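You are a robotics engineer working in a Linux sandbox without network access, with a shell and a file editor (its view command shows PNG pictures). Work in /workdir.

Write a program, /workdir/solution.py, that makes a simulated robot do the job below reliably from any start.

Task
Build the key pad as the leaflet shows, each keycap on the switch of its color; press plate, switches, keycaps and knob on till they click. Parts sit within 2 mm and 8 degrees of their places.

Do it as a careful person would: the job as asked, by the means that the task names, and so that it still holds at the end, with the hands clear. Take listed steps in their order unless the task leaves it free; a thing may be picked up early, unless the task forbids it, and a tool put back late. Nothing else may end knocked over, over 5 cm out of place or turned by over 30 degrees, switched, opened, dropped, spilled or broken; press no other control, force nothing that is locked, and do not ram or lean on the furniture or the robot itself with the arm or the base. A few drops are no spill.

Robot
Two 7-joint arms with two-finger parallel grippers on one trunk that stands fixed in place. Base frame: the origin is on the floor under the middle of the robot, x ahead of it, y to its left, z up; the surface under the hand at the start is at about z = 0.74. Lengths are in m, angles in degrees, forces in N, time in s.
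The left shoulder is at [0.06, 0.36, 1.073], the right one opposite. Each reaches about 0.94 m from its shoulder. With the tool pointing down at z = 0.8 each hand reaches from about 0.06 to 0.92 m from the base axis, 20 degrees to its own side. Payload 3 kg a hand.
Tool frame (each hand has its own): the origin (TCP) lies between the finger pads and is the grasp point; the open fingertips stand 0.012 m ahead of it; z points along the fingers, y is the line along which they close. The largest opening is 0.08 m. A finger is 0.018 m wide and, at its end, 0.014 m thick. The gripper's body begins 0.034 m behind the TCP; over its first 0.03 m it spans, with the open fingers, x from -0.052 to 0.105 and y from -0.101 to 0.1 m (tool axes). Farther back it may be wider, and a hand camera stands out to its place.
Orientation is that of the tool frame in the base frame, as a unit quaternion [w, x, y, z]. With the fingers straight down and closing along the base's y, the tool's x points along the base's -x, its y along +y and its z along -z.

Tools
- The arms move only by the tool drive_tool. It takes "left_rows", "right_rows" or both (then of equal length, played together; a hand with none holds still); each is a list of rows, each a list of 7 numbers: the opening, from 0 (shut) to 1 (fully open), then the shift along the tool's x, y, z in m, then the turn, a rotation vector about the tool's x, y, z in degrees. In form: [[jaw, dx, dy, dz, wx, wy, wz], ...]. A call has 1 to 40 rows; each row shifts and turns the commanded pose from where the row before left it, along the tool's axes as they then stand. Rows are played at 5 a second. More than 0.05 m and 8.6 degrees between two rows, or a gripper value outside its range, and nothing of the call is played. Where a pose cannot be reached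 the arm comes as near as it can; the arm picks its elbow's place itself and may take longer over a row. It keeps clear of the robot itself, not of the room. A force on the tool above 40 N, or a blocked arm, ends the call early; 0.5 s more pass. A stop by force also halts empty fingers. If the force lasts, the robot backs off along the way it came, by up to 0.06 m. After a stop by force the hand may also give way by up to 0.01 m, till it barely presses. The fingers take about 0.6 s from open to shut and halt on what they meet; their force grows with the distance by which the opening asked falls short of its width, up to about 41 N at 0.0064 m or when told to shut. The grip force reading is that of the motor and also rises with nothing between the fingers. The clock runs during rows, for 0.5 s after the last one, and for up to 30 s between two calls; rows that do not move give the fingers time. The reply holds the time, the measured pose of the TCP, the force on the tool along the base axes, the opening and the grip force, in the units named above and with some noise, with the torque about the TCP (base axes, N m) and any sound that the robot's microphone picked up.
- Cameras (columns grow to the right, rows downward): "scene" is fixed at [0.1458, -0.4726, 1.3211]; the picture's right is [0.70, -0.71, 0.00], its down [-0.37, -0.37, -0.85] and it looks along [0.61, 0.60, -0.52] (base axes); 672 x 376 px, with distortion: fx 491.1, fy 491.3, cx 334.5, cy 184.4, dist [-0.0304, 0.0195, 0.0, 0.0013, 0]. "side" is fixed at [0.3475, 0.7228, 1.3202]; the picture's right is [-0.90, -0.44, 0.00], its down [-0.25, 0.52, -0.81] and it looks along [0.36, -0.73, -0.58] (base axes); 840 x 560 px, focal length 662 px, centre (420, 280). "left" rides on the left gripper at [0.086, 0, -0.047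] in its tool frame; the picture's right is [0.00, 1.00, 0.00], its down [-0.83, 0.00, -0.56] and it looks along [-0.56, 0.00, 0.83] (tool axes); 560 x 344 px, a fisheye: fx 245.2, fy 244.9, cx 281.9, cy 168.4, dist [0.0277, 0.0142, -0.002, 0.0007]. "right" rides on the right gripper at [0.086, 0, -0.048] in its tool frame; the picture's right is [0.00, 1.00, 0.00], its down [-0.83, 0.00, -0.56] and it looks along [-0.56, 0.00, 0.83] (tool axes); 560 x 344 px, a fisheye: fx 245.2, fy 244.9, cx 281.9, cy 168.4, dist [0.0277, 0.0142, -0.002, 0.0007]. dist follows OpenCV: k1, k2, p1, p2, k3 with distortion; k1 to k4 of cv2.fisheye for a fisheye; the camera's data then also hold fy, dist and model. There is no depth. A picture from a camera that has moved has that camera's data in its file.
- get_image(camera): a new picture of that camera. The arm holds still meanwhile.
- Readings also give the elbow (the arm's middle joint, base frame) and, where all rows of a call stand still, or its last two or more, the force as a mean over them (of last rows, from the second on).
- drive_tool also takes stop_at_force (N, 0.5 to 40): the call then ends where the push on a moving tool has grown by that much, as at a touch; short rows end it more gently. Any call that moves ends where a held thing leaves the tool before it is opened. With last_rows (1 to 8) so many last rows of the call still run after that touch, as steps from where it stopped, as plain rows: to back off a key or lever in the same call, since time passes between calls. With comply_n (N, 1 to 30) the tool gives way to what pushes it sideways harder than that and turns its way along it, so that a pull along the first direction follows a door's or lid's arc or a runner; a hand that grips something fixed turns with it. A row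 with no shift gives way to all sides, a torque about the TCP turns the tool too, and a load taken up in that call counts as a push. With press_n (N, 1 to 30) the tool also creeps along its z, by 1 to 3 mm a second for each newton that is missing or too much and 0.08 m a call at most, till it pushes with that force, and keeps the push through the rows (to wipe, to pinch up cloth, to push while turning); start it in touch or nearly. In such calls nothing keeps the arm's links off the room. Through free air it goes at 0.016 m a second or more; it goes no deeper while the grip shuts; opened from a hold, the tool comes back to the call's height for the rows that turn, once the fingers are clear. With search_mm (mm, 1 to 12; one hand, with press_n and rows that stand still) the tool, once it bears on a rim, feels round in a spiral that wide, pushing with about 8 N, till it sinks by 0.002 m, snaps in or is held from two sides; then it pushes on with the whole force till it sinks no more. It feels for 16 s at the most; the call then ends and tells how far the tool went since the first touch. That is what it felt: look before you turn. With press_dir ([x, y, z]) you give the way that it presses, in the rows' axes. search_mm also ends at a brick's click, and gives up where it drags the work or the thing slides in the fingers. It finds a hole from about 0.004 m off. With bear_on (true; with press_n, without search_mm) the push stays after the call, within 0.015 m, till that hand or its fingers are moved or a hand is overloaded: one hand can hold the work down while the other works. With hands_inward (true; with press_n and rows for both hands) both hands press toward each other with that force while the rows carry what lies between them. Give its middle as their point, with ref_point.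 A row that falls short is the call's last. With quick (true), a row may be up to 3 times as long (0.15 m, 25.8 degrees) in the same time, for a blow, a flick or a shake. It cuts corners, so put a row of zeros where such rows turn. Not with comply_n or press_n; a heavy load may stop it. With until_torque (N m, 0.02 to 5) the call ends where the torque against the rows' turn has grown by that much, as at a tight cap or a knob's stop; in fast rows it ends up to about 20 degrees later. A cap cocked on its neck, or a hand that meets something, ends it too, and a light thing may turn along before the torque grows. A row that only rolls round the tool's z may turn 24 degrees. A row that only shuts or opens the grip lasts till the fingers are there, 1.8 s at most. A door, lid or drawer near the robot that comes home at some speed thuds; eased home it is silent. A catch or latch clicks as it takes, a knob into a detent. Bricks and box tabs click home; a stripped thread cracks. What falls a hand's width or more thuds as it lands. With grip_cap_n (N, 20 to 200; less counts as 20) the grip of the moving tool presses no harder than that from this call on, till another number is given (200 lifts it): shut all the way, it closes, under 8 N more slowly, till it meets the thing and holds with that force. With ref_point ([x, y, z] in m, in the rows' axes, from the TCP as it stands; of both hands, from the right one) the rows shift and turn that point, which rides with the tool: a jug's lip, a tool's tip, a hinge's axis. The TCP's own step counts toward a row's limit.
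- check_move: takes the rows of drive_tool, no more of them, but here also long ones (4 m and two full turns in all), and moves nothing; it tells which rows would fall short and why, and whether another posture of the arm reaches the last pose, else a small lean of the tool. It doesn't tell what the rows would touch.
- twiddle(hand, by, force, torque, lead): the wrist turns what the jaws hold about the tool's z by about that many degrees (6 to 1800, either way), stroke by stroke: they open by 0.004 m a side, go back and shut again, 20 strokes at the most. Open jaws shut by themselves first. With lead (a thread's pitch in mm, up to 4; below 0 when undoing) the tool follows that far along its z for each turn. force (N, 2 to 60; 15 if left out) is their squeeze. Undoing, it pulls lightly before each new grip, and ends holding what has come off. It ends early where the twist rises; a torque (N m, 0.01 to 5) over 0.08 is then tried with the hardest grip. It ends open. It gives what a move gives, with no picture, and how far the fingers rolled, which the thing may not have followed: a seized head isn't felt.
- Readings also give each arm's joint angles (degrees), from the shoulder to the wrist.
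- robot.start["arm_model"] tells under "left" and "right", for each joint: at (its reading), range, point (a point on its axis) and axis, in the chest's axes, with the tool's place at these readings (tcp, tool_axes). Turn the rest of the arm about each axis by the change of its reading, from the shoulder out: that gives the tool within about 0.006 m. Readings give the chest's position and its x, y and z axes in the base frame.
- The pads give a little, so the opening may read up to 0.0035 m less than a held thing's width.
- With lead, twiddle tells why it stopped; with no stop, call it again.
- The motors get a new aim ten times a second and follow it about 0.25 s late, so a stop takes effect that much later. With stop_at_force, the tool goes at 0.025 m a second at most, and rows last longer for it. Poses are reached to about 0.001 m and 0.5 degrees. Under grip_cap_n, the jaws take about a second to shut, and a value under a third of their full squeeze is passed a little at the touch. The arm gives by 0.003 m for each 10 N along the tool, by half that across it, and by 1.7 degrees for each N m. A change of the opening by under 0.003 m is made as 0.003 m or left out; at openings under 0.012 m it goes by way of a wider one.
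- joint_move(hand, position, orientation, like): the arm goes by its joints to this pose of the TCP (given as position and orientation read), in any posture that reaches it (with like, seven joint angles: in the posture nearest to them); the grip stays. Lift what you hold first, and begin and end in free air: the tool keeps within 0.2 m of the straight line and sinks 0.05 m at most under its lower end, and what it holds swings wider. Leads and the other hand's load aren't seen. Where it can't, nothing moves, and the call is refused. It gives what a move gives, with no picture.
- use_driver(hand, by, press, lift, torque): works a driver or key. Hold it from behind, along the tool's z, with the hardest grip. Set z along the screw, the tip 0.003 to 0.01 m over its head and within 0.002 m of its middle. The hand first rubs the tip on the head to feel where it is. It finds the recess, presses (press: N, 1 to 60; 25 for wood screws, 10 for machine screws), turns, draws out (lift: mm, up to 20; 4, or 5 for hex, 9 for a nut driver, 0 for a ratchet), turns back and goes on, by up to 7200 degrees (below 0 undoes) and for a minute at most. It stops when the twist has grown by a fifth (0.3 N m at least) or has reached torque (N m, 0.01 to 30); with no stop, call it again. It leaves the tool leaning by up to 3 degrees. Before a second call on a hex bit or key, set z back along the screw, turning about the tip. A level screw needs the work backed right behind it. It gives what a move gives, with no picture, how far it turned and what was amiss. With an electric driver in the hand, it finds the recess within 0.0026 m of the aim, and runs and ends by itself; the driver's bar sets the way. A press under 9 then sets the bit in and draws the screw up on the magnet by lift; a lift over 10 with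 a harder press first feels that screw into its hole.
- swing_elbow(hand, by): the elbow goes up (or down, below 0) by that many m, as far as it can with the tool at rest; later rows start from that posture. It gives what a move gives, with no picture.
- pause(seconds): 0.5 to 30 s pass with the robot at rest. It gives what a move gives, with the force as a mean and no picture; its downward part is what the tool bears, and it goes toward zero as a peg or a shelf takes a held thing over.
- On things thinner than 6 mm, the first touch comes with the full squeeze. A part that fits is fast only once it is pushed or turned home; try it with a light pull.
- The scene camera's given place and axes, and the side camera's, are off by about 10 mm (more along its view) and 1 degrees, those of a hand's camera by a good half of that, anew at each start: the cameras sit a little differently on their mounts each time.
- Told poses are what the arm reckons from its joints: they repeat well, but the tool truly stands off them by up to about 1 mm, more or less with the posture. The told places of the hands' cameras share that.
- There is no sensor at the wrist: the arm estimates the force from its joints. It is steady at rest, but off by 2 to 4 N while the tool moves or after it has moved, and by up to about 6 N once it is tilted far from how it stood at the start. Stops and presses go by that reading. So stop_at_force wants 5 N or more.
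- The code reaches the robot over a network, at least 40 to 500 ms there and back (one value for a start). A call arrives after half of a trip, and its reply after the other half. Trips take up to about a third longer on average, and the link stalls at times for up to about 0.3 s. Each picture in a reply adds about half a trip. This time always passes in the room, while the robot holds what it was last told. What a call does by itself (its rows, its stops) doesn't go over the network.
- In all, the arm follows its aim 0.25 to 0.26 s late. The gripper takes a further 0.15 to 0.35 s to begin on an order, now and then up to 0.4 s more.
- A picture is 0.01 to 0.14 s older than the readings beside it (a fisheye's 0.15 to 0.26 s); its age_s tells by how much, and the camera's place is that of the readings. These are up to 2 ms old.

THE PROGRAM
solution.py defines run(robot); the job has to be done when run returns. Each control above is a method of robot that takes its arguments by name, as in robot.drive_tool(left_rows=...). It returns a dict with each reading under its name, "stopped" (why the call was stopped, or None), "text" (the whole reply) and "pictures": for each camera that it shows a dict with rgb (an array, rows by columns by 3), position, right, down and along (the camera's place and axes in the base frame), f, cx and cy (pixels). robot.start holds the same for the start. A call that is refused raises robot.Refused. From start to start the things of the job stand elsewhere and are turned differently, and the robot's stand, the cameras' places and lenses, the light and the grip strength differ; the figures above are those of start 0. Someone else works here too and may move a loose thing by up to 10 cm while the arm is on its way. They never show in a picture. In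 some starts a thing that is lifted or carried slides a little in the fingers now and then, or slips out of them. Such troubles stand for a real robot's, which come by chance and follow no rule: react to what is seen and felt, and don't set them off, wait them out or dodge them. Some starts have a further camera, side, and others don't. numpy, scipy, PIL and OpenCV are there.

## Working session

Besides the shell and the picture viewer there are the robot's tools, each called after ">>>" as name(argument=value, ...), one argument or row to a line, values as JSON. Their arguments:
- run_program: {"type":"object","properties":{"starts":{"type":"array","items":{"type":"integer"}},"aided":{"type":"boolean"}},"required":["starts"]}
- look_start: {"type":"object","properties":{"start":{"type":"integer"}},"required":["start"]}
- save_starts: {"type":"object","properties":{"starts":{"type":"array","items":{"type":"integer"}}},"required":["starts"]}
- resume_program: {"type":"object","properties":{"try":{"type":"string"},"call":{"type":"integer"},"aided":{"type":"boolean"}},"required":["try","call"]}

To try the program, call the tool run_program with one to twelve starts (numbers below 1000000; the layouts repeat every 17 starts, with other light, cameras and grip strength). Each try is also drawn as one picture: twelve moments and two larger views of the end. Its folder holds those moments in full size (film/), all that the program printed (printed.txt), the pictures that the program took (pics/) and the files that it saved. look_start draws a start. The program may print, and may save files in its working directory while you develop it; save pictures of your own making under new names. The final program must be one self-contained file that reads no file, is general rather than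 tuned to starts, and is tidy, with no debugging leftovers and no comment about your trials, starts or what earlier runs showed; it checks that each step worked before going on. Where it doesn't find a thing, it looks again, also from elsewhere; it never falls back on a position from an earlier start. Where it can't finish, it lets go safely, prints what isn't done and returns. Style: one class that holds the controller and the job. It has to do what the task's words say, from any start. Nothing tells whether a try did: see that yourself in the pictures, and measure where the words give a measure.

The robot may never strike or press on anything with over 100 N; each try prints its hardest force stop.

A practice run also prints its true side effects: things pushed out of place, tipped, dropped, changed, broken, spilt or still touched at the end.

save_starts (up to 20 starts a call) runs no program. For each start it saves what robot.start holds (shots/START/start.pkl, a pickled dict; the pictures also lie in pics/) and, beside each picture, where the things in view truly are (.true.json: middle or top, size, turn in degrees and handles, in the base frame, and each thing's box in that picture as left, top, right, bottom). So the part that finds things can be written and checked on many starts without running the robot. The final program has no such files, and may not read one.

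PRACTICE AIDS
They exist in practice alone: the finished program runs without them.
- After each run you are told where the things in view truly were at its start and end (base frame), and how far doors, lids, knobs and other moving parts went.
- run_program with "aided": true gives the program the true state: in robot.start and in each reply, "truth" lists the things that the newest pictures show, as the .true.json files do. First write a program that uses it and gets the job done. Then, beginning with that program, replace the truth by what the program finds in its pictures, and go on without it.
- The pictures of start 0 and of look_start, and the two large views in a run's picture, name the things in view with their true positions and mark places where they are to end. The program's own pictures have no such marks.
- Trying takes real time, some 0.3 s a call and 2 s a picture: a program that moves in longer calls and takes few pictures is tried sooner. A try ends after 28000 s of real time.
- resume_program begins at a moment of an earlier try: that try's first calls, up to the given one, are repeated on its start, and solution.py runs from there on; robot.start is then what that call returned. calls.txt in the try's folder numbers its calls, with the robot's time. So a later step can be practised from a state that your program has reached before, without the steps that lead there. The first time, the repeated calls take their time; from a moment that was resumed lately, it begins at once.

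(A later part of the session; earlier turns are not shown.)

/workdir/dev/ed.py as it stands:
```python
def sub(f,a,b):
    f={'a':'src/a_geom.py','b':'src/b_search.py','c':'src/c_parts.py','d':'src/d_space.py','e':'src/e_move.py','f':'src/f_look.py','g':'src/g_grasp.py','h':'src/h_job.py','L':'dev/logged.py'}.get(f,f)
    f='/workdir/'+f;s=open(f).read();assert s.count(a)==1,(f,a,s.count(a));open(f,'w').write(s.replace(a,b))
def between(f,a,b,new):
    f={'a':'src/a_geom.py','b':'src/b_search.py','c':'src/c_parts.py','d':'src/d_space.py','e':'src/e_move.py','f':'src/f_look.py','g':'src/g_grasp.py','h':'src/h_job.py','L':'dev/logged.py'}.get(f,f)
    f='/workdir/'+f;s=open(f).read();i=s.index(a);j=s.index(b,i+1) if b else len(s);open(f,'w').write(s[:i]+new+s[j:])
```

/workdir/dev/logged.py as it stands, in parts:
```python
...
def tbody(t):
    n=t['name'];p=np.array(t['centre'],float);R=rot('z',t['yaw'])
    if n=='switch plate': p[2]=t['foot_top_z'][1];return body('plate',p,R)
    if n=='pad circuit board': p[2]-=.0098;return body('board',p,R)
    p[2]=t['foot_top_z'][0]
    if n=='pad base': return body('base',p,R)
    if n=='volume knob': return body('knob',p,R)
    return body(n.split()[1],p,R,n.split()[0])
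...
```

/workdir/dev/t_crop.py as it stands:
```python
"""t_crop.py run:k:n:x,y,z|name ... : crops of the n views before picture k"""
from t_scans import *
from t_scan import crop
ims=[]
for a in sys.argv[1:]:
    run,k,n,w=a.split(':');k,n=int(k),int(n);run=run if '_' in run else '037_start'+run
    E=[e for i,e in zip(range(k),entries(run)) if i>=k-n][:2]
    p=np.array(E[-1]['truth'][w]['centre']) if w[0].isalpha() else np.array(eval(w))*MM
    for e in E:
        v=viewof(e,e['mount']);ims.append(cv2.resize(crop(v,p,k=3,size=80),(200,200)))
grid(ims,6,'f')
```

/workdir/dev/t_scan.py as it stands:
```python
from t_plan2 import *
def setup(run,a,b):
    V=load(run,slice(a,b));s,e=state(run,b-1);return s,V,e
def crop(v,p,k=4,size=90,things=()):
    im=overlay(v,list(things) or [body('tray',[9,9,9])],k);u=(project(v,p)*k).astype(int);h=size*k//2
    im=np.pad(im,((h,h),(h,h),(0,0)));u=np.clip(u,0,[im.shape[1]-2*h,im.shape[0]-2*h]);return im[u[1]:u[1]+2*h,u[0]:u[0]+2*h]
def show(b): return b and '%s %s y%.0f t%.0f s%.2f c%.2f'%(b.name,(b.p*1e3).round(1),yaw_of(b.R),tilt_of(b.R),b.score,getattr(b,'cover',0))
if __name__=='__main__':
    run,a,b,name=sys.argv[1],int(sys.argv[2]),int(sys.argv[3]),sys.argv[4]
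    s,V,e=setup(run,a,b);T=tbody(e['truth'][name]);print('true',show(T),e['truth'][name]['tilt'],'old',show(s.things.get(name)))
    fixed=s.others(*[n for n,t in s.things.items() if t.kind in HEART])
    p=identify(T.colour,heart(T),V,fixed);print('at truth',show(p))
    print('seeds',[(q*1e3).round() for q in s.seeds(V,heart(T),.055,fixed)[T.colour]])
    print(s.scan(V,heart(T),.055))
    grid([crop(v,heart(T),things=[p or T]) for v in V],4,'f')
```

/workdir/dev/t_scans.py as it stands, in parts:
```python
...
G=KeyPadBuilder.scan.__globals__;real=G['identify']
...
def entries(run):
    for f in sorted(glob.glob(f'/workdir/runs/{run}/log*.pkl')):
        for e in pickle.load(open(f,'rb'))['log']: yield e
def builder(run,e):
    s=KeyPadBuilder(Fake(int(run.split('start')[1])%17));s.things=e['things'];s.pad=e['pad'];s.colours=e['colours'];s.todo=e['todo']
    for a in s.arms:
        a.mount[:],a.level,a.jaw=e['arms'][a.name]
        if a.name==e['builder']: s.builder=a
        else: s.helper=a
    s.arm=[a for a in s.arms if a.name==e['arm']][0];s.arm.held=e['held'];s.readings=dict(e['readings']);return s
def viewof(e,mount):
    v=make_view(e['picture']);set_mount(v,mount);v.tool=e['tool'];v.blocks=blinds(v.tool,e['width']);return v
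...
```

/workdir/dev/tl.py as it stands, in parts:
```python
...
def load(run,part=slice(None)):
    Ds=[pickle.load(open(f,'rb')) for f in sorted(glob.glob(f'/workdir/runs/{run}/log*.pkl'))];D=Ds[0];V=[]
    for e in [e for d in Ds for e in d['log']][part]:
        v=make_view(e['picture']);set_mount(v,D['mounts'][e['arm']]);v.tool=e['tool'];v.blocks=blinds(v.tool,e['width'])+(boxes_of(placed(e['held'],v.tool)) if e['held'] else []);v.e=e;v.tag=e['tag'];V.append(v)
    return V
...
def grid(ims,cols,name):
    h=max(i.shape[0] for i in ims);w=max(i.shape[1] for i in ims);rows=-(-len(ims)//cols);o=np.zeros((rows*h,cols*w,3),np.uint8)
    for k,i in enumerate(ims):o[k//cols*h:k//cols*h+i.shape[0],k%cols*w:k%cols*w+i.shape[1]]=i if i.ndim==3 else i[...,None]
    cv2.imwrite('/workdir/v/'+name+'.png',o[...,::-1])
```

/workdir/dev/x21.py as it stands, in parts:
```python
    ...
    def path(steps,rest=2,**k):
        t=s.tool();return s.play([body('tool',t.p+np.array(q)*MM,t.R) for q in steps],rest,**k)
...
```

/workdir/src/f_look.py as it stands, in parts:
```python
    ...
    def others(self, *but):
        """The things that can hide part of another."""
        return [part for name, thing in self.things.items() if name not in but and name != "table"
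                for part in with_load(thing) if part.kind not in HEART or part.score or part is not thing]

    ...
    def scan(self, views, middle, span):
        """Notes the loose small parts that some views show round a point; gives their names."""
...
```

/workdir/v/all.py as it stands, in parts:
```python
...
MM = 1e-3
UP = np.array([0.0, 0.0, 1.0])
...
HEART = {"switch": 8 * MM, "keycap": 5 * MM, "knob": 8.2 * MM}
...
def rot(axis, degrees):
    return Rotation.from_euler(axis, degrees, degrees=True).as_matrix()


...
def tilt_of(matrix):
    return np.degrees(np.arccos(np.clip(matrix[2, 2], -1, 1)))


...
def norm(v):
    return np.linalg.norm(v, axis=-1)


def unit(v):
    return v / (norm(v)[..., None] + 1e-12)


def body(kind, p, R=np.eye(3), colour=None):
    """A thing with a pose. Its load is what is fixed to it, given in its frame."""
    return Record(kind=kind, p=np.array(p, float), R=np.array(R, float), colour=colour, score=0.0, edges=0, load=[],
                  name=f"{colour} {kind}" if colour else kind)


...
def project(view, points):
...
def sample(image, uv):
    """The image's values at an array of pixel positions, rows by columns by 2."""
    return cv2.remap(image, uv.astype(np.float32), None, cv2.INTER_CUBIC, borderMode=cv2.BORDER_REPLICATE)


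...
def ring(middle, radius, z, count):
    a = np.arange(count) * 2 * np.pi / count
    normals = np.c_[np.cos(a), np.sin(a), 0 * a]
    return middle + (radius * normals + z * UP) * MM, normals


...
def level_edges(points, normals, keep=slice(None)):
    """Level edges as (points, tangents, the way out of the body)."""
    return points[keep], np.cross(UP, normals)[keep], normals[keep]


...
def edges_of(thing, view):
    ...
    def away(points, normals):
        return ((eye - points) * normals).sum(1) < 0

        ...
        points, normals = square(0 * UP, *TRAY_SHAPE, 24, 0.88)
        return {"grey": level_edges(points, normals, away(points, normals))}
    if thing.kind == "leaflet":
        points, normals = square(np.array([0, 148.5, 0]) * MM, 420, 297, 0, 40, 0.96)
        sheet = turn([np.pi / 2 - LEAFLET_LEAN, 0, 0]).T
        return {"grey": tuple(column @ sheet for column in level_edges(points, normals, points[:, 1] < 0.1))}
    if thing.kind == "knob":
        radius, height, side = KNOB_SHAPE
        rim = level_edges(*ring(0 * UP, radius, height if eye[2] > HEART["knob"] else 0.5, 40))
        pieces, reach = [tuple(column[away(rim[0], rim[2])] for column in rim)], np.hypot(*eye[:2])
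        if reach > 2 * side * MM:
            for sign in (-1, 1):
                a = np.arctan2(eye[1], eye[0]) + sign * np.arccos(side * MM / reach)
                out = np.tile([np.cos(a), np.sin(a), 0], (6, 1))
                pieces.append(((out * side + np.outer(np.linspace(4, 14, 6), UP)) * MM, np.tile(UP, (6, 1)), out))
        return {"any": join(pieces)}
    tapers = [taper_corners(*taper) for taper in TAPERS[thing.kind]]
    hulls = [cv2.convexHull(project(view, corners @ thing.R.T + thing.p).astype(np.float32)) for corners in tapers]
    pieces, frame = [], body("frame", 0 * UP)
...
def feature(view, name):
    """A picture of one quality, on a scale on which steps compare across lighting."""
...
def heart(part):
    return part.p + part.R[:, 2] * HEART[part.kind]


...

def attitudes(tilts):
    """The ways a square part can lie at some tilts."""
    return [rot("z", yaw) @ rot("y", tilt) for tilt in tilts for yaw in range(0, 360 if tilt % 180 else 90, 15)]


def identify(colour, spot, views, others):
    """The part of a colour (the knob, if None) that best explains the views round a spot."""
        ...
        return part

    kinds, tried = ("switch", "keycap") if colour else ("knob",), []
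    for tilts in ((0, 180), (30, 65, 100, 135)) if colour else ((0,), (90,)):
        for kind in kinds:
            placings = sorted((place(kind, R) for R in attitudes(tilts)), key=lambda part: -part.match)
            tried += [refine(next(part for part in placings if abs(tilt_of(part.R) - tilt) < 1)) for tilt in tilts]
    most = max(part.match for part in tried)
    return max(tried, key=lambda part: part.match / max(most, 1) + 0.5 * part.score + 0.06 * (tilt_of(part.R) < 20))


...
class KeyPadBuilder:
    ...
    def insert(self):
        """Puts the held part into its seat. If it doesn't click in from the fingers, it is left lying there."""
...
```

>>> run_program(
  starts=[2,6,11,13],
  aided=true,
)

```text
start 2: the program ran to its end; ended at 258 s after 111 calls; force stops 0; side effects: none; picture: runs/039_start2/film.png
truly, at the start (base frame, m): pad base middle [0.667, 0.123, 0.754], turned -30.0 degrees; pad circuit board middle [0.745, 0.308, 0.767], turned 49.0 degrees; switch plate middle [0.64, 0.329, 0.757], turned -91.0 degrees; red switch middle [0.8, 0.004, 0.748], turned -34.0 degrees; yellow switch middle [0.639, -0.155, 0.752], turned 155.0 degrees; blue switch middle [0.805, -0.185, 0.748], turned 155.0 degrees; green switch middle [0.595, -0.055, 0.752], turned 2.0 degrees; orange switch middle [0.606, -0.104, 0.752], turned 84.0 degrees; purple switch middle [0.72, -0.129, 0.752], turned 122.0 degrees; red keycap middle [0.602, -0.155, 0.749], turned -9.0 degrees; yellow keycap middle [0.776, -0.144, 0.749], turned 27.0 degrees; blue keycap middle [0.781, -0.038, 0.749], turned 0.0 degrees; green keycap middle [0.659, -0.033, 0.749], turned -125.0 degrees; orange keycap middle [0.808, -0.087, 0.745], turned -3.0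 degrees; purple keycap middle [0.725, -0.048, 0.749], turned 89.0 degrees; volume knob middle [0.657, -0.108, 0.752], turned -114.0 degrees
truly, at the end (base frame, m): pad base middle [0.667, 0.123, 0.754], turned -30.0 degrees; pad circuit board middle [0.745, 0.308, 0.767], turned 49.0 degrees; switch plate middle [0.64, 0.329, 0.757], turned -91.0 degrees; red switch middle [0.8, 0.004, 0.748], turned -34.0 degrees; yellow switch middle [0.639, -0.155, 0.752], turned 155.0 degrees; blue switch middle [0.805, -0.185, 0.748], turned 155.0 degrees; green switch middle [0.595, -0.055, 0.752], turned 2.0 degrees; orange switch middle [0.606, -0.104, 0.752], turned 84.0 degrees; purple switch middle [0.72, -0.129, 0.752], turned 122.0 degrees; red keycap middle [0.602, -0.155, 0.749], turned -9.0 degrees; yellow keycap middle [0.776, -0.144, 0.749], turned 27.0 degrees; blue keycap middle [0.781, -0.038, 0.749], turned 0.0 degrees; green keycap middle [0.659, -0.033, 0.749], turned -125.0 degrees; orange keycap middle [0.808, -0.087, 0.745], turned -3.0 degrees; purple keycap middle [0.725, -0.048, 0.749], turned 89.0 degrees; volume knob middle [0.659, -0.104, 0.752], turned 11.0 degrees
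lying 25 [0.663, -0.095, 0.754] 88 114.0 axis [0.95 0.32 0.  ]
    knob [655.03 -99.23 754.42] yaw -156.2 tilt 92.7 score 0.79
over 36 [0.659, -0.104, 0.752] 180 11.0 axis [0. 0. 1.]
calls 111 t 257.5

start 6: the program ran to its end; ended at 385 s after 166 calls; force stops 0; side effects: none; picture: runs/039_start6/film.png
truly, at the start (base frame, m): pad base middle [0.71, -0.095, 0.754], turned -74.0 degrees; pad circuit board middle [0.661, -0.295, 0.768], turned 135.0 degrees; switch plate middle [0.757, -0.317, 0.757], turned 97.0 degrees; red switch middle [0.665, 0.157, 0.752], turned 84.0 degrees; yellow switch middle [0.802, 0.131, 0.752], turned 150.0 degrees; blue switch middle [0.826, 0.012, 0.749], turned -63.0 degrees; green switch middle [0.688, 0.024, 0.752], turned 85.0 degrees; orange switch middle [0.74, 0.056, 0.752], turned -145.0 degrees; purple switch middle [0.8, 0.17, 0.752], turned -104.0 degrees; red keycap middle [0.629, 0.146, 0.749], turned -79.0 degrees; yellow keycap middle [0.629, 0.023, 0.749], turned -56.0 degrees; blue keycap middle [0.624, 0.077, 0.749], turned 148.0 degrees; green keycap middle [0.759, 0.167, 0.749], turned -66.0 degrees; orange keycap middle [0.686, 0.125, 0.749], turned 90.0 degrees; purple keycap middle [0.749, 0.115, 0.749], turned -89.0 degrees; volume knob middle [0.71, 0.163, 0.752], turned 90.0 degrees
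truly, at the end (base frame, m): pad base middle [0.71, -0.095, 0.754], turned -74.0 degrees; pad circuit board middle [0.661, -0.295, 0.768], turned 135.0 degrees; switch plate middle [0.757, -0.317, 0.757], turned 97.0 degrees; red switch middle [0.665, 0.157, 0.752], turned 84.0 degrees; yellow switch middle [0.802, 0.131, 0.752], turned 150.0 degrees; blue switch middle [0.826, 0.013, 0.749], turned -63.0 degrees; green switch middle [0.688, 0.024, 0.752], turned 85.0 degrees; orange switch middle [0.74, 0.056, 0.752], turned -145.0 degrees; purple switch middle [0.8, 0.17, 0.752], turned -104.0 degrees; red keycap middle [0.629, 0.146, 0.749], turned -79.0 degrees; yellow keycap middle [0.629, 0.023, 0.749], turned -56.0 degrees; blue keycap middle [0.624, 0.077, 0.749], turned 148.0 degrees; green keycap middle [0.759, 0.167, 0.749], turned -66.0 degrees; orange keycap middle [0.686, 0.125, 0.749], turned 90.0 degrees; purple keycap middle [0.749, 0.115, 0.749], turned -89.0 degrees; volume knob middle [0.685, 0.058, 0.752], turned 3.0 degrees
lying 36 [0.684, 0.064, 0.754] 89 15.0 axis [-0.23  0.97  0.  ]
    knob [686.86  55.56 753.54] yaw 112.3 tilt 89.7 score 0.77
over 47 [0.685, 0.058, 0.752] 180 3.0 axis [0. 0. 1.]
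calls 166 t 384.5

start 11: the program ran to its end; ended at 293 s after 138 calls; force stops 0; side effects: none; picture: runs/039_start11/film.png
truly, at the start (base frame, m): pad base middle [0.704, -0.112, 0.754], turned -64.0 degrees; pad circuit board middle [0.664, -0.3, 0.768], turned 90.0 degrees; switch plate middle [0.759, -0.299, 0.757], turned 90.0 degrees; red switch middle [0.738, 0.051, 0.752], turned 136.0 degrees; yellow switch middle [0.739, 0.163, 0.752], turned 70.0 degrees; blue switch middle [0.726, 0.086, 0.752], turned 1.0 degrees; green switch middle [0.826, 0.023, 0.749], turned -120.0 degrees; orange switch middle [0.792, 0.172, 0.752], turned -22.0 degrees; purple switch middle [0.786, 0.04, 0.752], turned -2.0 degrees; red keycap middle [0.638, 0.023, 0.749], turned -96.0 degrees; yellow keycap middle [0.638, 0.125, 0.749], turned 90.0 degrees; blue keycap middle [0.593, 0.164, 0.745], turned 4.0 degrees; green keycap middle [0.728, 0.019, 0.749], turned -4.0 degrees; orange keycap middle [0.701, 0.122, 0.749], turned -41.0 degrees; purple keycap middle [0.686, 0.037, 0.749], turned 90.0 degrees; volume knob middle [0.777, 0.076, 0.752], turned -90.0 degrees
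truly, at the end (base frame, m): pad base middle [0.704, -0.112, 0.754], turned -64.0 degrees; pad circuit board middle [0.664, -0.3, 0.768], turned 90.0 degrees; switch plate middle [0.759, -0.299, 0.757], turned 90.0 degrees; red switch middle [0.738, 0.051, 0.752], turned 136.0 degrees; yellow switch middle [0.739, 0.163, 0.752], turned 70.0 degrees; blue switch middle [0.726, 0.086, 0.752], turned 1.0 degrees; green switch middle [0.826, 0.023, 0.749], turned -121.0 degrees; orange switch middle [0.792, 0.172, 0.752], turned -22.0 degrees; purple switch middle [0.786, 0.04, 0.752], turned -2.0 degrees; red keycap middle [0.638, 0.023, 0.749], turned -96.0 degrees; yellow keycap middle [0.638, 0.125, 0.749], turned 90.0 degrees; blue keycap middle [0.593, 0.164, 0.745], turned 4.0 degrees; green keycap middle [0.728, 0.019, 0.749], turned -4.0 degrees; orange keycap middle [0.701, 0.122, 0.749], turned -41.0 degrees; purple keycap middle [0.686, 0.037, 0.749], turned 90.0 degrees; volume knob middle [0.755, -0.038, 0.748], turned 134.0 degrees
lying 28 [0.758, -0.029, 0.748] 0 100.0 axis [0.24 0.97 0.  ]
    knob [755.42 -37.88 750.  ] yaw 67.7 tilt 85.0 score 0.29
over 39 [0.755, -0.038, 0.748] 0 134.0 axis [0. 0. 1.]
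calls 138 t 293.1

start 13: the program ran to its end; ended at 264 s after 116 calls; force stops 0; side effects: none; picture: runs/039_start13/film.png
truly, at the start (base frame, m): pad base middle [0.698, -0.241, 0.754], turned 159.0 degrees; pad circuit board middle [0.651, -0.433, 0.766], turned 173.0 degrees; switch plate middle [0.759, -0.415, 0.757], turned 91.0 degrees; red switch middle [0.789, -0.028, 0.752], turned 178.0 degrees; yellow switch middle [0.785, 0.025, 0.752], turned 90.0 degrees; blue switch middle [0.598, -0.101, 0.748], turned -38.0 degrees; green switch middle [0.696, -0.013, 0.752], turned -177.0 degrees; orange switch middle [0.755, -0.068, 0.752], turned -66.0 degrees; purple switch middle [0.748, 0.069, 0.752], turned 2.0 degrees; red keycap middle [0.638, -0.026, 0.749], turned 72.0 degrees; yellow keycap middle [0.625, 0.057, 0.749], turned -94.0 degrees; blue keycap middle [0.638, -0.063, 0.749], turned 90.0 degrees; green keycap middle [0.79, 0.061, 0.749], turned -155.0 degrees; orange keycap middle [0.797, -0.072, 0.749], turned -21.0 degrees; purple keycap middle [0.686, -0.063, 0.749], turned 90.0 degrees; volume knob middle [0.749, -0.021, 0.752], turned -176.0 degrees
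truly, at the end (base frame, m): pad base middle [0.698, -0.241, 0.754], turned 159.0 degrees; pad circuit board middle [0.651, -0.433, 0.766], turned 173.0 degrees; switch plate middle [0.759, -0.415, 0.757], turned 91.0 degrees; red switch middle [0.789, -0.028, 0.752], turned 178.0 degrees; yellow switch middle [0.785, 0.025, 0.752], turned 90.0 degrees; blue switch middle [0.598, -0.101, 0.748], turned -38.0 degrees; green switch middle [0.696, -0.013, 0.752], turned -177.0 degrees; orange switch middle [0.755, -0.068, 0.752], turned -66.0 degrees; purple switch middle [0.748, 0.069, 0.752], turned 2.0 degrees; red keycap middle [0.638, -0.026, 0.749], turned 72.0 degrees; yellow keycap middle [0.625, 0.057, 0.749], turned -94.0 degrees; blue keycap middle [0.638, -0.063, 0.749], turned 90.0 degrees; green keycap middle [0.79, 0.061, 0.749], turned -155.0 degrees; orange keycap middle [0.797, -0.072, 0.749], turned -21.0 degrees; purple keycap middle [0.686, -0.063, 0.749], turned 90.0 degrees; volume knob middle [0.764, -0.151, 0.75], turned 19.0 degrees
lying 25 [0.782, -0.142, 0.75] 90 -40.0 axis [0.66 0.75 0.  ]
    knob [ 776.94 -147.45  747.6 ] yaw 46.8 tilt 86.5 score 0.82
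over 36 [0.764, -0.151, 0.75] 90 19.0 axis [0. 0. 1.]
calls 116 t 263.8
```

```bash
cat /workdir/v/sa.txt
```

```text
037_start1 32 40 None     tilt ['purple keycap']
037_start1 65 67 green switch ghost ['purple switch']    
037_start1 71 74 purple switch     tilt ['knob']
037_start1 80 83 orange switch ghost ['purple switch']    
037_start1 done 21 367s
037_start3 37 45 None   missed ['green switch']  
037_start3 45 48 red switch   missed ['green switch']  
037_start3 48 50 red switch   missed ['purple switch']  
037_start3 61 64 blue switch   missed ['green switch'] tilt ['red keycap']
```

```bash
cd /workdir/dev
python3 t_crop.py '039_start2:20:2:knob' '039_start2:22:2:knob' '039_start2:25:2:knob' '039_start6:31:2:knob' '039_start6:33:2:knob' '039_start6:36:2:knob' '039_start13:20:2:knob' '039_start13:22:2:knob' '039_start13:25:2:knob' '039_start2:31:2:knob' '039_start2:33:2:knob' '039_start2:36:2:knob' '039_start6:42:2:knob' '039_start6:44:2:knob' '039_start6:47:2:knob'
```

```text
(no output)
```

View /workdir/v/f.png

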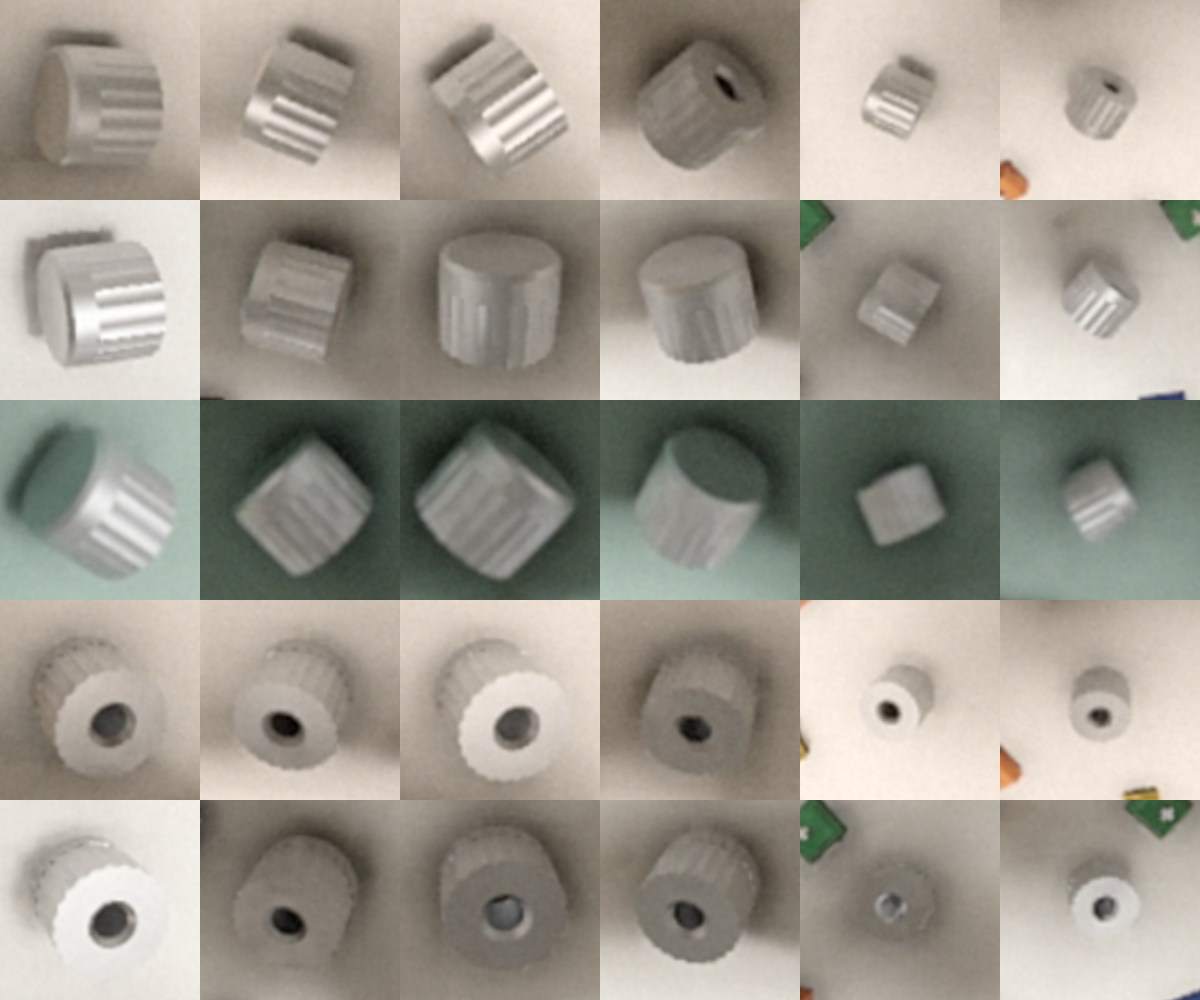

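```bash
cd /workdir; python3 - <<'E'
import sys;sys.path.insert(0,'dev')
from ed import *
between('a','''        rim = level_edges(*ring(0 * UP, radius, height if''','''        if reach > 2 * side''','''        pieces, reach = [], np.hypot(*eye[:2])
        for z, faces in ((0.5, eye[2] < 0), (height, eye[2] > height * MM)):
            rim = level_edges(*ring(0 * UP, radius, z, 40))
            behind = away(rim[0], rim[2])
            # The near half of a rim shows only where the knob lies on its side.
            keep = behind if faces else ~behind & (tilt_of(thing.R) % 135 > 45)
            pieces.append(tuple(column[keep] for column in rim))
''')
sub('c','''def attitudes(''','''def hollow_end(knob, views):
    """Below 0 if the views show the knob's hole in its underside or none in its top, above 0 if the reverse."""
    vote, disc = 0, np.vstack([ring(0 * UP, radius, 0, 10)[0] for radius in (1, 2.5, 4.5)])
    for view in views:
        facing = unit(view.p - heart(knob)) @ knob.R[:, 2]
        end = heart(knob) + np.sign(facing) * HEART["knob"] * knob.R[:, 2]
        shades = sample(feature(view, "shade"), project(view, end + disc @ knob.R.T)[None])
        vote += facing * (abs(facing) > 0.3) * np.clip(np.ptp(shades) - 0.45, -0.3, 0.3)
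    return vote


def attitudes(''')
sub('c','''    return max(tried, key=lambda part: part.match / max(most, 1) + 0.5 * part.score + 0.06 * (tilt_of(part.R) < 20))
''','''    best = max(tried, key=lambda part: part.match / max(most, 1) + 0.5 * part.score + 0.06 * (tilt_of(part.R) < 20))
    if not colour and hollow_end(best, [view for view, _ in looks]) > 0:
        best.p, best.R = 2 * heart(best) - best.p, best.R @ rot("y", 180)
    return best
''')
E
cd dev; cat > t_knob.py <<'E'
from t_scans import *
from t_scan import show
sets=[('039_start2',18,(.95,.32)),('039_start6',29,(-.23,.97)),('039_start13',18,(.66,.75)),('039_start2',29,0),('039_start6',40,0),('039_start13',29,0),('039_start11',21,0),('039_start11',32,0)]
for run,k,ax in sets:
    E=list(entries(run))
    for a,b,span in((k,k+2,.055),(k+2,k+4,.055),(k+4,k+7,.08)):
        e=E[b-1];s=builder(run,e);V=[viewof(x,x['mount']) for x in E[a:b]];T=e['truth']['knob'];c=np.array(T['centre'])-[0,0,.001];del s.things['knob']
        fixed=s.others(*[n for n,t in s.things.items() if t.kind in HEART]);p=identify(None,c,V,fixed)
        seeds=s.seeds(V,c,span,fixed)[None];f=s.scan(V,c,span);q=s.things.get('knob')
        d=lambda p:'d%.1f t%3.0f ax%.1f s%.2f c%.2f e%d v%.2f'%(norm(heart(p)-c)*1e3,tilt_of(p.R),p.R[:2,2]@ax if ax else 0,p.score,getattr(p,'cover',0),p.edges,hollow_end(p,V)) if p else '-'
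        print(run[4:],a,'true',T['tilt'],'| at truth',d(p),'| seeds',[int(norm(x-c)*1e3) for x in seeds],'| scan',d(q),flush=True)
E
python3 t_knob.py; cat /workdir/v/sa.txt | tail -n +9
```

```text
start2 18 true 88 | at truth d4.6 t 88 ax0.3 s0.47 c0.52 e49 v-0.29 | seeds [6, 63] | scan d4.7 t 80 ax0.1 s0.61 c0.58 e63 v-0.13
start2 20 true 88 | at truth d6.1 t 90 ax-0.1 s0.39 c0.39 e41 v-0.27 | seeds [9] | scan -
start2 22 true 88 | at truth d1.8 t 92 ax-1.0 s0.79 c0.65 e124 v-0.16 | seeds [4, 77, 63] | scan d1.8 t 92 ax-1.0 s0.79 c0.65 e124 v-0.16
start6 29 true 89 | at truth d1.7 t 85 ax-1.0 s0.89 c0.71 e93 v-0.04 | seeds [6, 40] | scan d1.8 t 85 ax-1.0 s0.89 c0.72 e93 v-0.04
start6 31 true 89 | at truth d0.7 t 85 ax-1.0 s0.95 c0.82 e99 v-0.17 | seeds [43, 5] | scan d0.7 t 85 ax-1.0 s0.96 c0.82 e100 v-0.18
start6 33 true 89 | at truth d1.3 t 90 ax-1.0 s0.76 c0.55 e119 v0.00 | seeds [4, 40] | scan d1.3 t 90 ax-1.0 s0.76 c0.54 e119 v0.00
start13 18 true 90 | at truth d0.9 t 86 ax-1.0 s0.79 c0.67 e82 v-0.09 | seeds [1, 25, 8] | scan d0.9 t 85 ax-1.0 s0.77 c0.67 e80 v-0.10
start13 20 true 90 | at truth d2.1 t 97 ax-1.0 s0.61 c0.70 e63 v-0.15 | seeds [1, 9, 48, 41, 50, 49, 50] | scan d1.8 t 94 ax-1.0 s0.52 c0.76 e54 v-0.16
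start13 22 true 90 | at truth d2.0 t 91 ax1.0 s0.71 c0.52 e110 v0.00 | seeds [1, 7, 17, 72] | scan d2.0 t 91 ax1.0 s0.71 c0.54 e110 v0.00
start2 29 true 180 | at truth d2.2 t177 ax0.0 s0.72 c0.58 e48 v-0.48 | seeds [2] | scan d2.2 t177 ax0.0 s0.67 c0.58 e45 v-0.48
start2 31 true 180 | at truth d2.4 t178 ax0.0 s0.76 c0.57 e52 v-0.48 | seeds [3] | scan -
start2 33 true 180 | at truth d2.3 t172 ax0.0 s0.94 c0.68 e94 v-0.73 | seeds [2] | scan d2.4 t172 ax0.0 s0.93 c0.65 e93 v-0.73
start6 40 true 180 | at truth d4.8 t 90 ax0.0 s0.49 c0.48 e39 v-0.05 | seeds [3, 33] | scan -
start6 42 true 180 | at truth d1.6 t179 ax0.0 s0.85 c0.70 e57 v-0.50 | seeds [3, 39] | scan d1.6 t179 ax0.0 s0.87 c0.72 e58 v-0.50
start6 44 true 180 | at truth d2.2 t172 ax0.0 s0.81 c0.48 e84 v-0.85 | seeds [1, 6, 14, 86, 35, 92, 85] | scan d2.2 t172 ax0.0 s0.81 c0.50 e83 v-0.85
start13 29 true 90 | at truth d0.7 t 85 ax0.0 s0.72 c0.67 e75 v-0.15 | seeds [1, 23, 57, 10, 44, 33, 56] | scan d0.7 t 86 ax0.0 s0.71 c0.66 e74 v-0.15
start13 31 true 90 | at truth d0.5 t 94 ax0.0 s0.71 c0.67 e74 v-0.14 | seeds [2, 9, 40, 19, 32, 52] | scan d0.5 t 95 ax0.0 s0.75 c0.66 e78 v-0.20
start13 33 true 90 | at truth d1.9 t 99 ax0.0 s0.56 c0.52 e87 v-0.15 | seeds [1, 7, 103, 73] | scan -
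start11 21 true 0 | at truth d1.3 t  4 ax0.0 s0.82 c0.87 e56 v-0.49 | seeds [3, 13, 50, 61, 39, 40, 28, 52] | scan d1.1 t  0 ax0.0 s0.76 c0.00 e51 v-0.48
start11 23 true 0 | at truth d1.1 t  1 ax0.0 s0.78 c0.79 e54 v-0.52 | seeds [3, 12, 21, 33, 35, 57, 47, 37] | scan d1.1 t  0 ax0.0 s0.80 c0.00 e56 v-0.52
start11 25 true 0 | at truth d0.8 t  5 ax0.0 s0.68 c0.85 e69 v-0.78 | seeds [3, 10, 62, 62, 63, 68, 19, 54] | scan d0.5 t  0 ax0.0 s0.66 c0.00 e68 v-0.79
start11 32 true 0 | at truth d0.6 t  5 ax0.0 s0.78 c0.84 e53 v-0.46 | seeds [3, 12, 23, 38, 38, 48, 43] | scan -
start11 34 true 0 | at truth d1.0 t  1 ax0.0 s0.66 c0.82 e46 v-0.53 | seeds [3, 40, 20, 11, 30, 42, 57, 53] | scan d0.9 t  0 ax0.0 s0.71 c0.00 e50 v-0.53
start11 36 true 0 | at truth d1.6 t  6 ax0.0 s0.55 c0.90 e57 v-0.85 | seeds [2, 10, 19, 30, 82, 58, 76, 57] | scan d0.4 t  0 ax0.0 s0.49 c0.00 e51 v-0.86
037_start3 61 64 blue switch   missed ['green switch'] tilt ['red keycap']
037_start3 64 67 blue switch   missed ['green switch']  
037_start3 118 121 blue switch   missed ['green switch']  
037_start3 121 124 blue switch   missed ['green switch']  
037_start3 done 30 243s
037_start10 25 28 red switch     tilt ['knob']
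037_start10 45 47 blue switch ghost ['orange switch']    
```

```bash
cd /workdir/dev; cat > t_dbg.py <<'E'
"""t_dbg.py run a b name: all candidates of the name's colour in a scan round its true place"""
from t_scans import *
from t_scan import show,crop
ims=[]
for arg in sys.argv[1:]:
    run,a,b,name=arg.split(':');a,b=int(a),int(b);run=run if '_' in run else '037_start'+run
    E=[e for i,e in zip(range(b),entries(run)) if i>=a];e=E[-1];s=builder(run,e);m=pickle.load(open(f'/workdir/runs/{run}/log00.pkl','rb'))['mounts']
    V=[viewof(x,m[x['arm']]) for x in E];T=e['truth'][name];c=np.array(T['centre'])-[0,0,.001];col=tbody(T).colour;print(arg,c*1e3,T['tilt'],'old',show(s.things.get(name)));got=[]
    def spy(k,spot,views,others):
        p=real(k,spot,views,others)
        if k==col: print('    seed',((spot-c)*1e3).round(),show(p),p and ((heart(p)-c)*1e3).round());got.append(p)
        return p
    G['identify']=spy;print('  ',s.scan(V,c,.055))
    near=min([p for p in got if p] or [body('knob',c)],key=lambda p:norm(heart(p)-c))
    ims+=[cv2.resize(crop(v,c,k=3,size=80,things=[near]),(240,240)) for v in V[:3]]+[np.zeros((240,240,3),np.uint8)]*(3-len(V))
grid(ims,6,'f')
E
python3 t_dbg.py 039_start11:32:34:knob 039_start2:31:33:knob '3:61:64:green switch' '3:48:50:purple switch' '1:65:67:purple keycap' '1:80:83:purple keycap' 1:71:74:knob '10:45:47:orange keycap'
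```

```text
039_start11:32:34:knob [755. -38. 747.] 0 old knob [755.  -38.  738.8] y0 t0 s0.00 c0.00
    seed [0. 0. 0.] knob [754.5 -38.3 739.3] y28 t5 s0.78 c0.84 [ 0. -0.  0.]
    seed [-6. -3. 11.] knob [747.  -46.5 752.7] y-107 t99 s0.45 c0.70 [-2. -3.  4.]
    seed [-14.  -1.  19.] knob [740.1 -44.8 759.1] y-16 t87 s0.32 c0.45 [-7. -3. 12.]
    seed [-25.  -3.  29.] knob [726.9 -33.7 775.1] y-24 t89 s0.26 c0.32 [-22.  -1.  28.]
    seed [-16. -21.  29.] knob [746.9 -63.6 782.3] y133 t86 s0.23 c0.32 [-13. -19.  36.]
    seed [-44.   6.  19.] knob [706.4 -35.9 761.2] y-138 t94 s0.20 c0.26 [-41.   6.  14.]
    seed [-42.   6.  11.] knob [717.5 -30.3 749. ] y75 t3 s0.26 c0.26 [-37.   8.  10.]
   ['green keycap', 'knob']
039_start2:31:33:knob [ 659. -104.  751.] 180 old knob [ 659.  -104.   742.8] y0 t0 s0.00 c0.00
    seed [0. 0. 0.] knob [ 658.5 -105.   761.4] y-125 t178 s0.76 c0.57 [-1. -1.  2.]
   ['orange keycap', 'yellow switch', 'knob']
3:61:64:green switch [646. -45. 751.] 0 old None
    seed [ 0.  0. -2.] green switch [645.9 -44.1 743.3] y53 t3 s0.82 c0.43 [0. 1. 0.]
    seed [ 1. -5.  6.] green switch [645.9 -44.1 743.3] y53 t3 s0.82 c0.41 [0. 1. 0.]
   ['yellow keycap', 'purple keycap', 'purple switch']
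3:48:50:purple switch [615. -81. 751.] 0 old purple switch [615.4 -79.9 742.8] y-1 t0 s0.73 c0.00
    seed [ 0.  1. -0.] purple switch [615.2 -80.9 744.7] y1 t5 s0.72 c0.27 [ 0. -1.  2.]
    seed [ 0. -1. -0.] purple switch [613.4 -77.9 746.9] y-79 t25 s0.45 c0.35 [-1. -0.  3.]
    seed [51. 38.  8.] purple keycap [668.4 -43.9 752.7] y5 t19 s0.51 c0.38 [55. 38.  6.]
    seed [-1.  4.  8.] purple switch [613.5 -77.9 746.9] y-78 t25 s0.47 c0.35 [-1. -0.  3.]
   ['red switch', 'orange keycap', 'yellow switch']
1:65:67:purple keycap [730.  -5. 744.] 0 old purple keycap [729.5  -1.1 744.9] y-94 t34 s0.56 c0.71
    seed [-1.  1.  5.] purple keycap [729.9  -5.8 738. ] y-2 t7 s0.89 c0.91 [ 0. -1. -1.]
    seed [-4. -3. 13.] purple keycap [730.2  -5.8 738.9] y-2 t8 s0.82 c0.92 [-0. -1. -0.]
    seed [-6. -4. 21.] purple switch [723.4  -9.  753.4] y4 t31 s0.68 c0.78 [-2. -4. 16.]
    seed [-10.  -5.  29.] purple switch [727.   -9.5 754.8] y-2 t4 s0.62 c0.63 [-3. -4. 19.]
    seed [29. 51. 39.] purple switch [754.5  35.3 779.4] y55 t63 s0.38 c0.30 [29. 46. 39.]
    seed [-19.  -8.  39.] purple switch [716.2  -9.9 783.7] y21 t100 s0.48 c0.38 [-21.  -7.  38.]
    seed [-6. -6. 39.] purple switch [721.2 -18.3 776. ] y51 t68 s0.50 c0.34 [-5. -7. 35.]
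    seed [16. 52. 39.] purple switch [751.2  48.1 792.5] y-140 t178 s0.34 c0.43 [21. 53. 40.]
   ['green switch', 'purple keycap', 'purple switch']
1:80:83:purple keycap [730.  -5. 744.] 0 old purple keycap [731.   -5.4 736.8] y-3 t0 s0.82 c0.00
    seed [ 1. -0. -2.] purple keycap [729.5  -3.8 740.5] y-2 t5 s0.96 c0.69 [-0.  1.  2.]
    seed [ 0. 13. 14.] purple keycap [729.4  -3.  741.3] y-2 t10 s0.95 c0.49 [-0.  1.  2.]
    seed [ 1. 25. 22.] purple switch [730.   12.4 751.4] y48 t18 s0.52 c0.34 [ 1. 15. 15.]
    seed [ 1. 38. 30.] purple switch [728.8  33.9 765.3] y-94 t21 s0.61 c0.24 [-1. 36. 29.]
   ['purple keycap']
1:71:74:knob [698. 153. 751.] 0 old knob [705.   38.9 754.5] y98 t101 s0.64 c0.69
    seed [ 1.  0. -2.] knob [700.4 163.4 750.8] y112 t92 s0.56 c0.42 [ 1.  2. -0.]
   ['orange keycap', 'yellow keycap']
10:45:47:orange keycap [822.  -3. 744.] 0 old orange keycap [823.   -2.1 739.8] y50 t0 s0.90 c0.00
    seed [1. 1. 1.] orange keycap [823.   -2.3 739.8] y49 t1 s0.98 c0.95 [1. 1. 1.]
    seed [-8. -7. 14.] orange keycap [819.9  -4.8 742.3] y48 t5 s0.77 c0.88 [-2. -1.  3.]
    seed [-12. -10.   6.] orange keycap [814.   -9.1 746.9] y45 t10 s0.57 c0.58 [-8. -5.  8.]
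    seed [-18. -16.  14.] None None
    seed [-14.   3.   6.] orange keycap [814.9  -8.4 746.1] y137 t9 s0.52 c0.61 [-7. -5.  7.]
   ['orange keycap']
```

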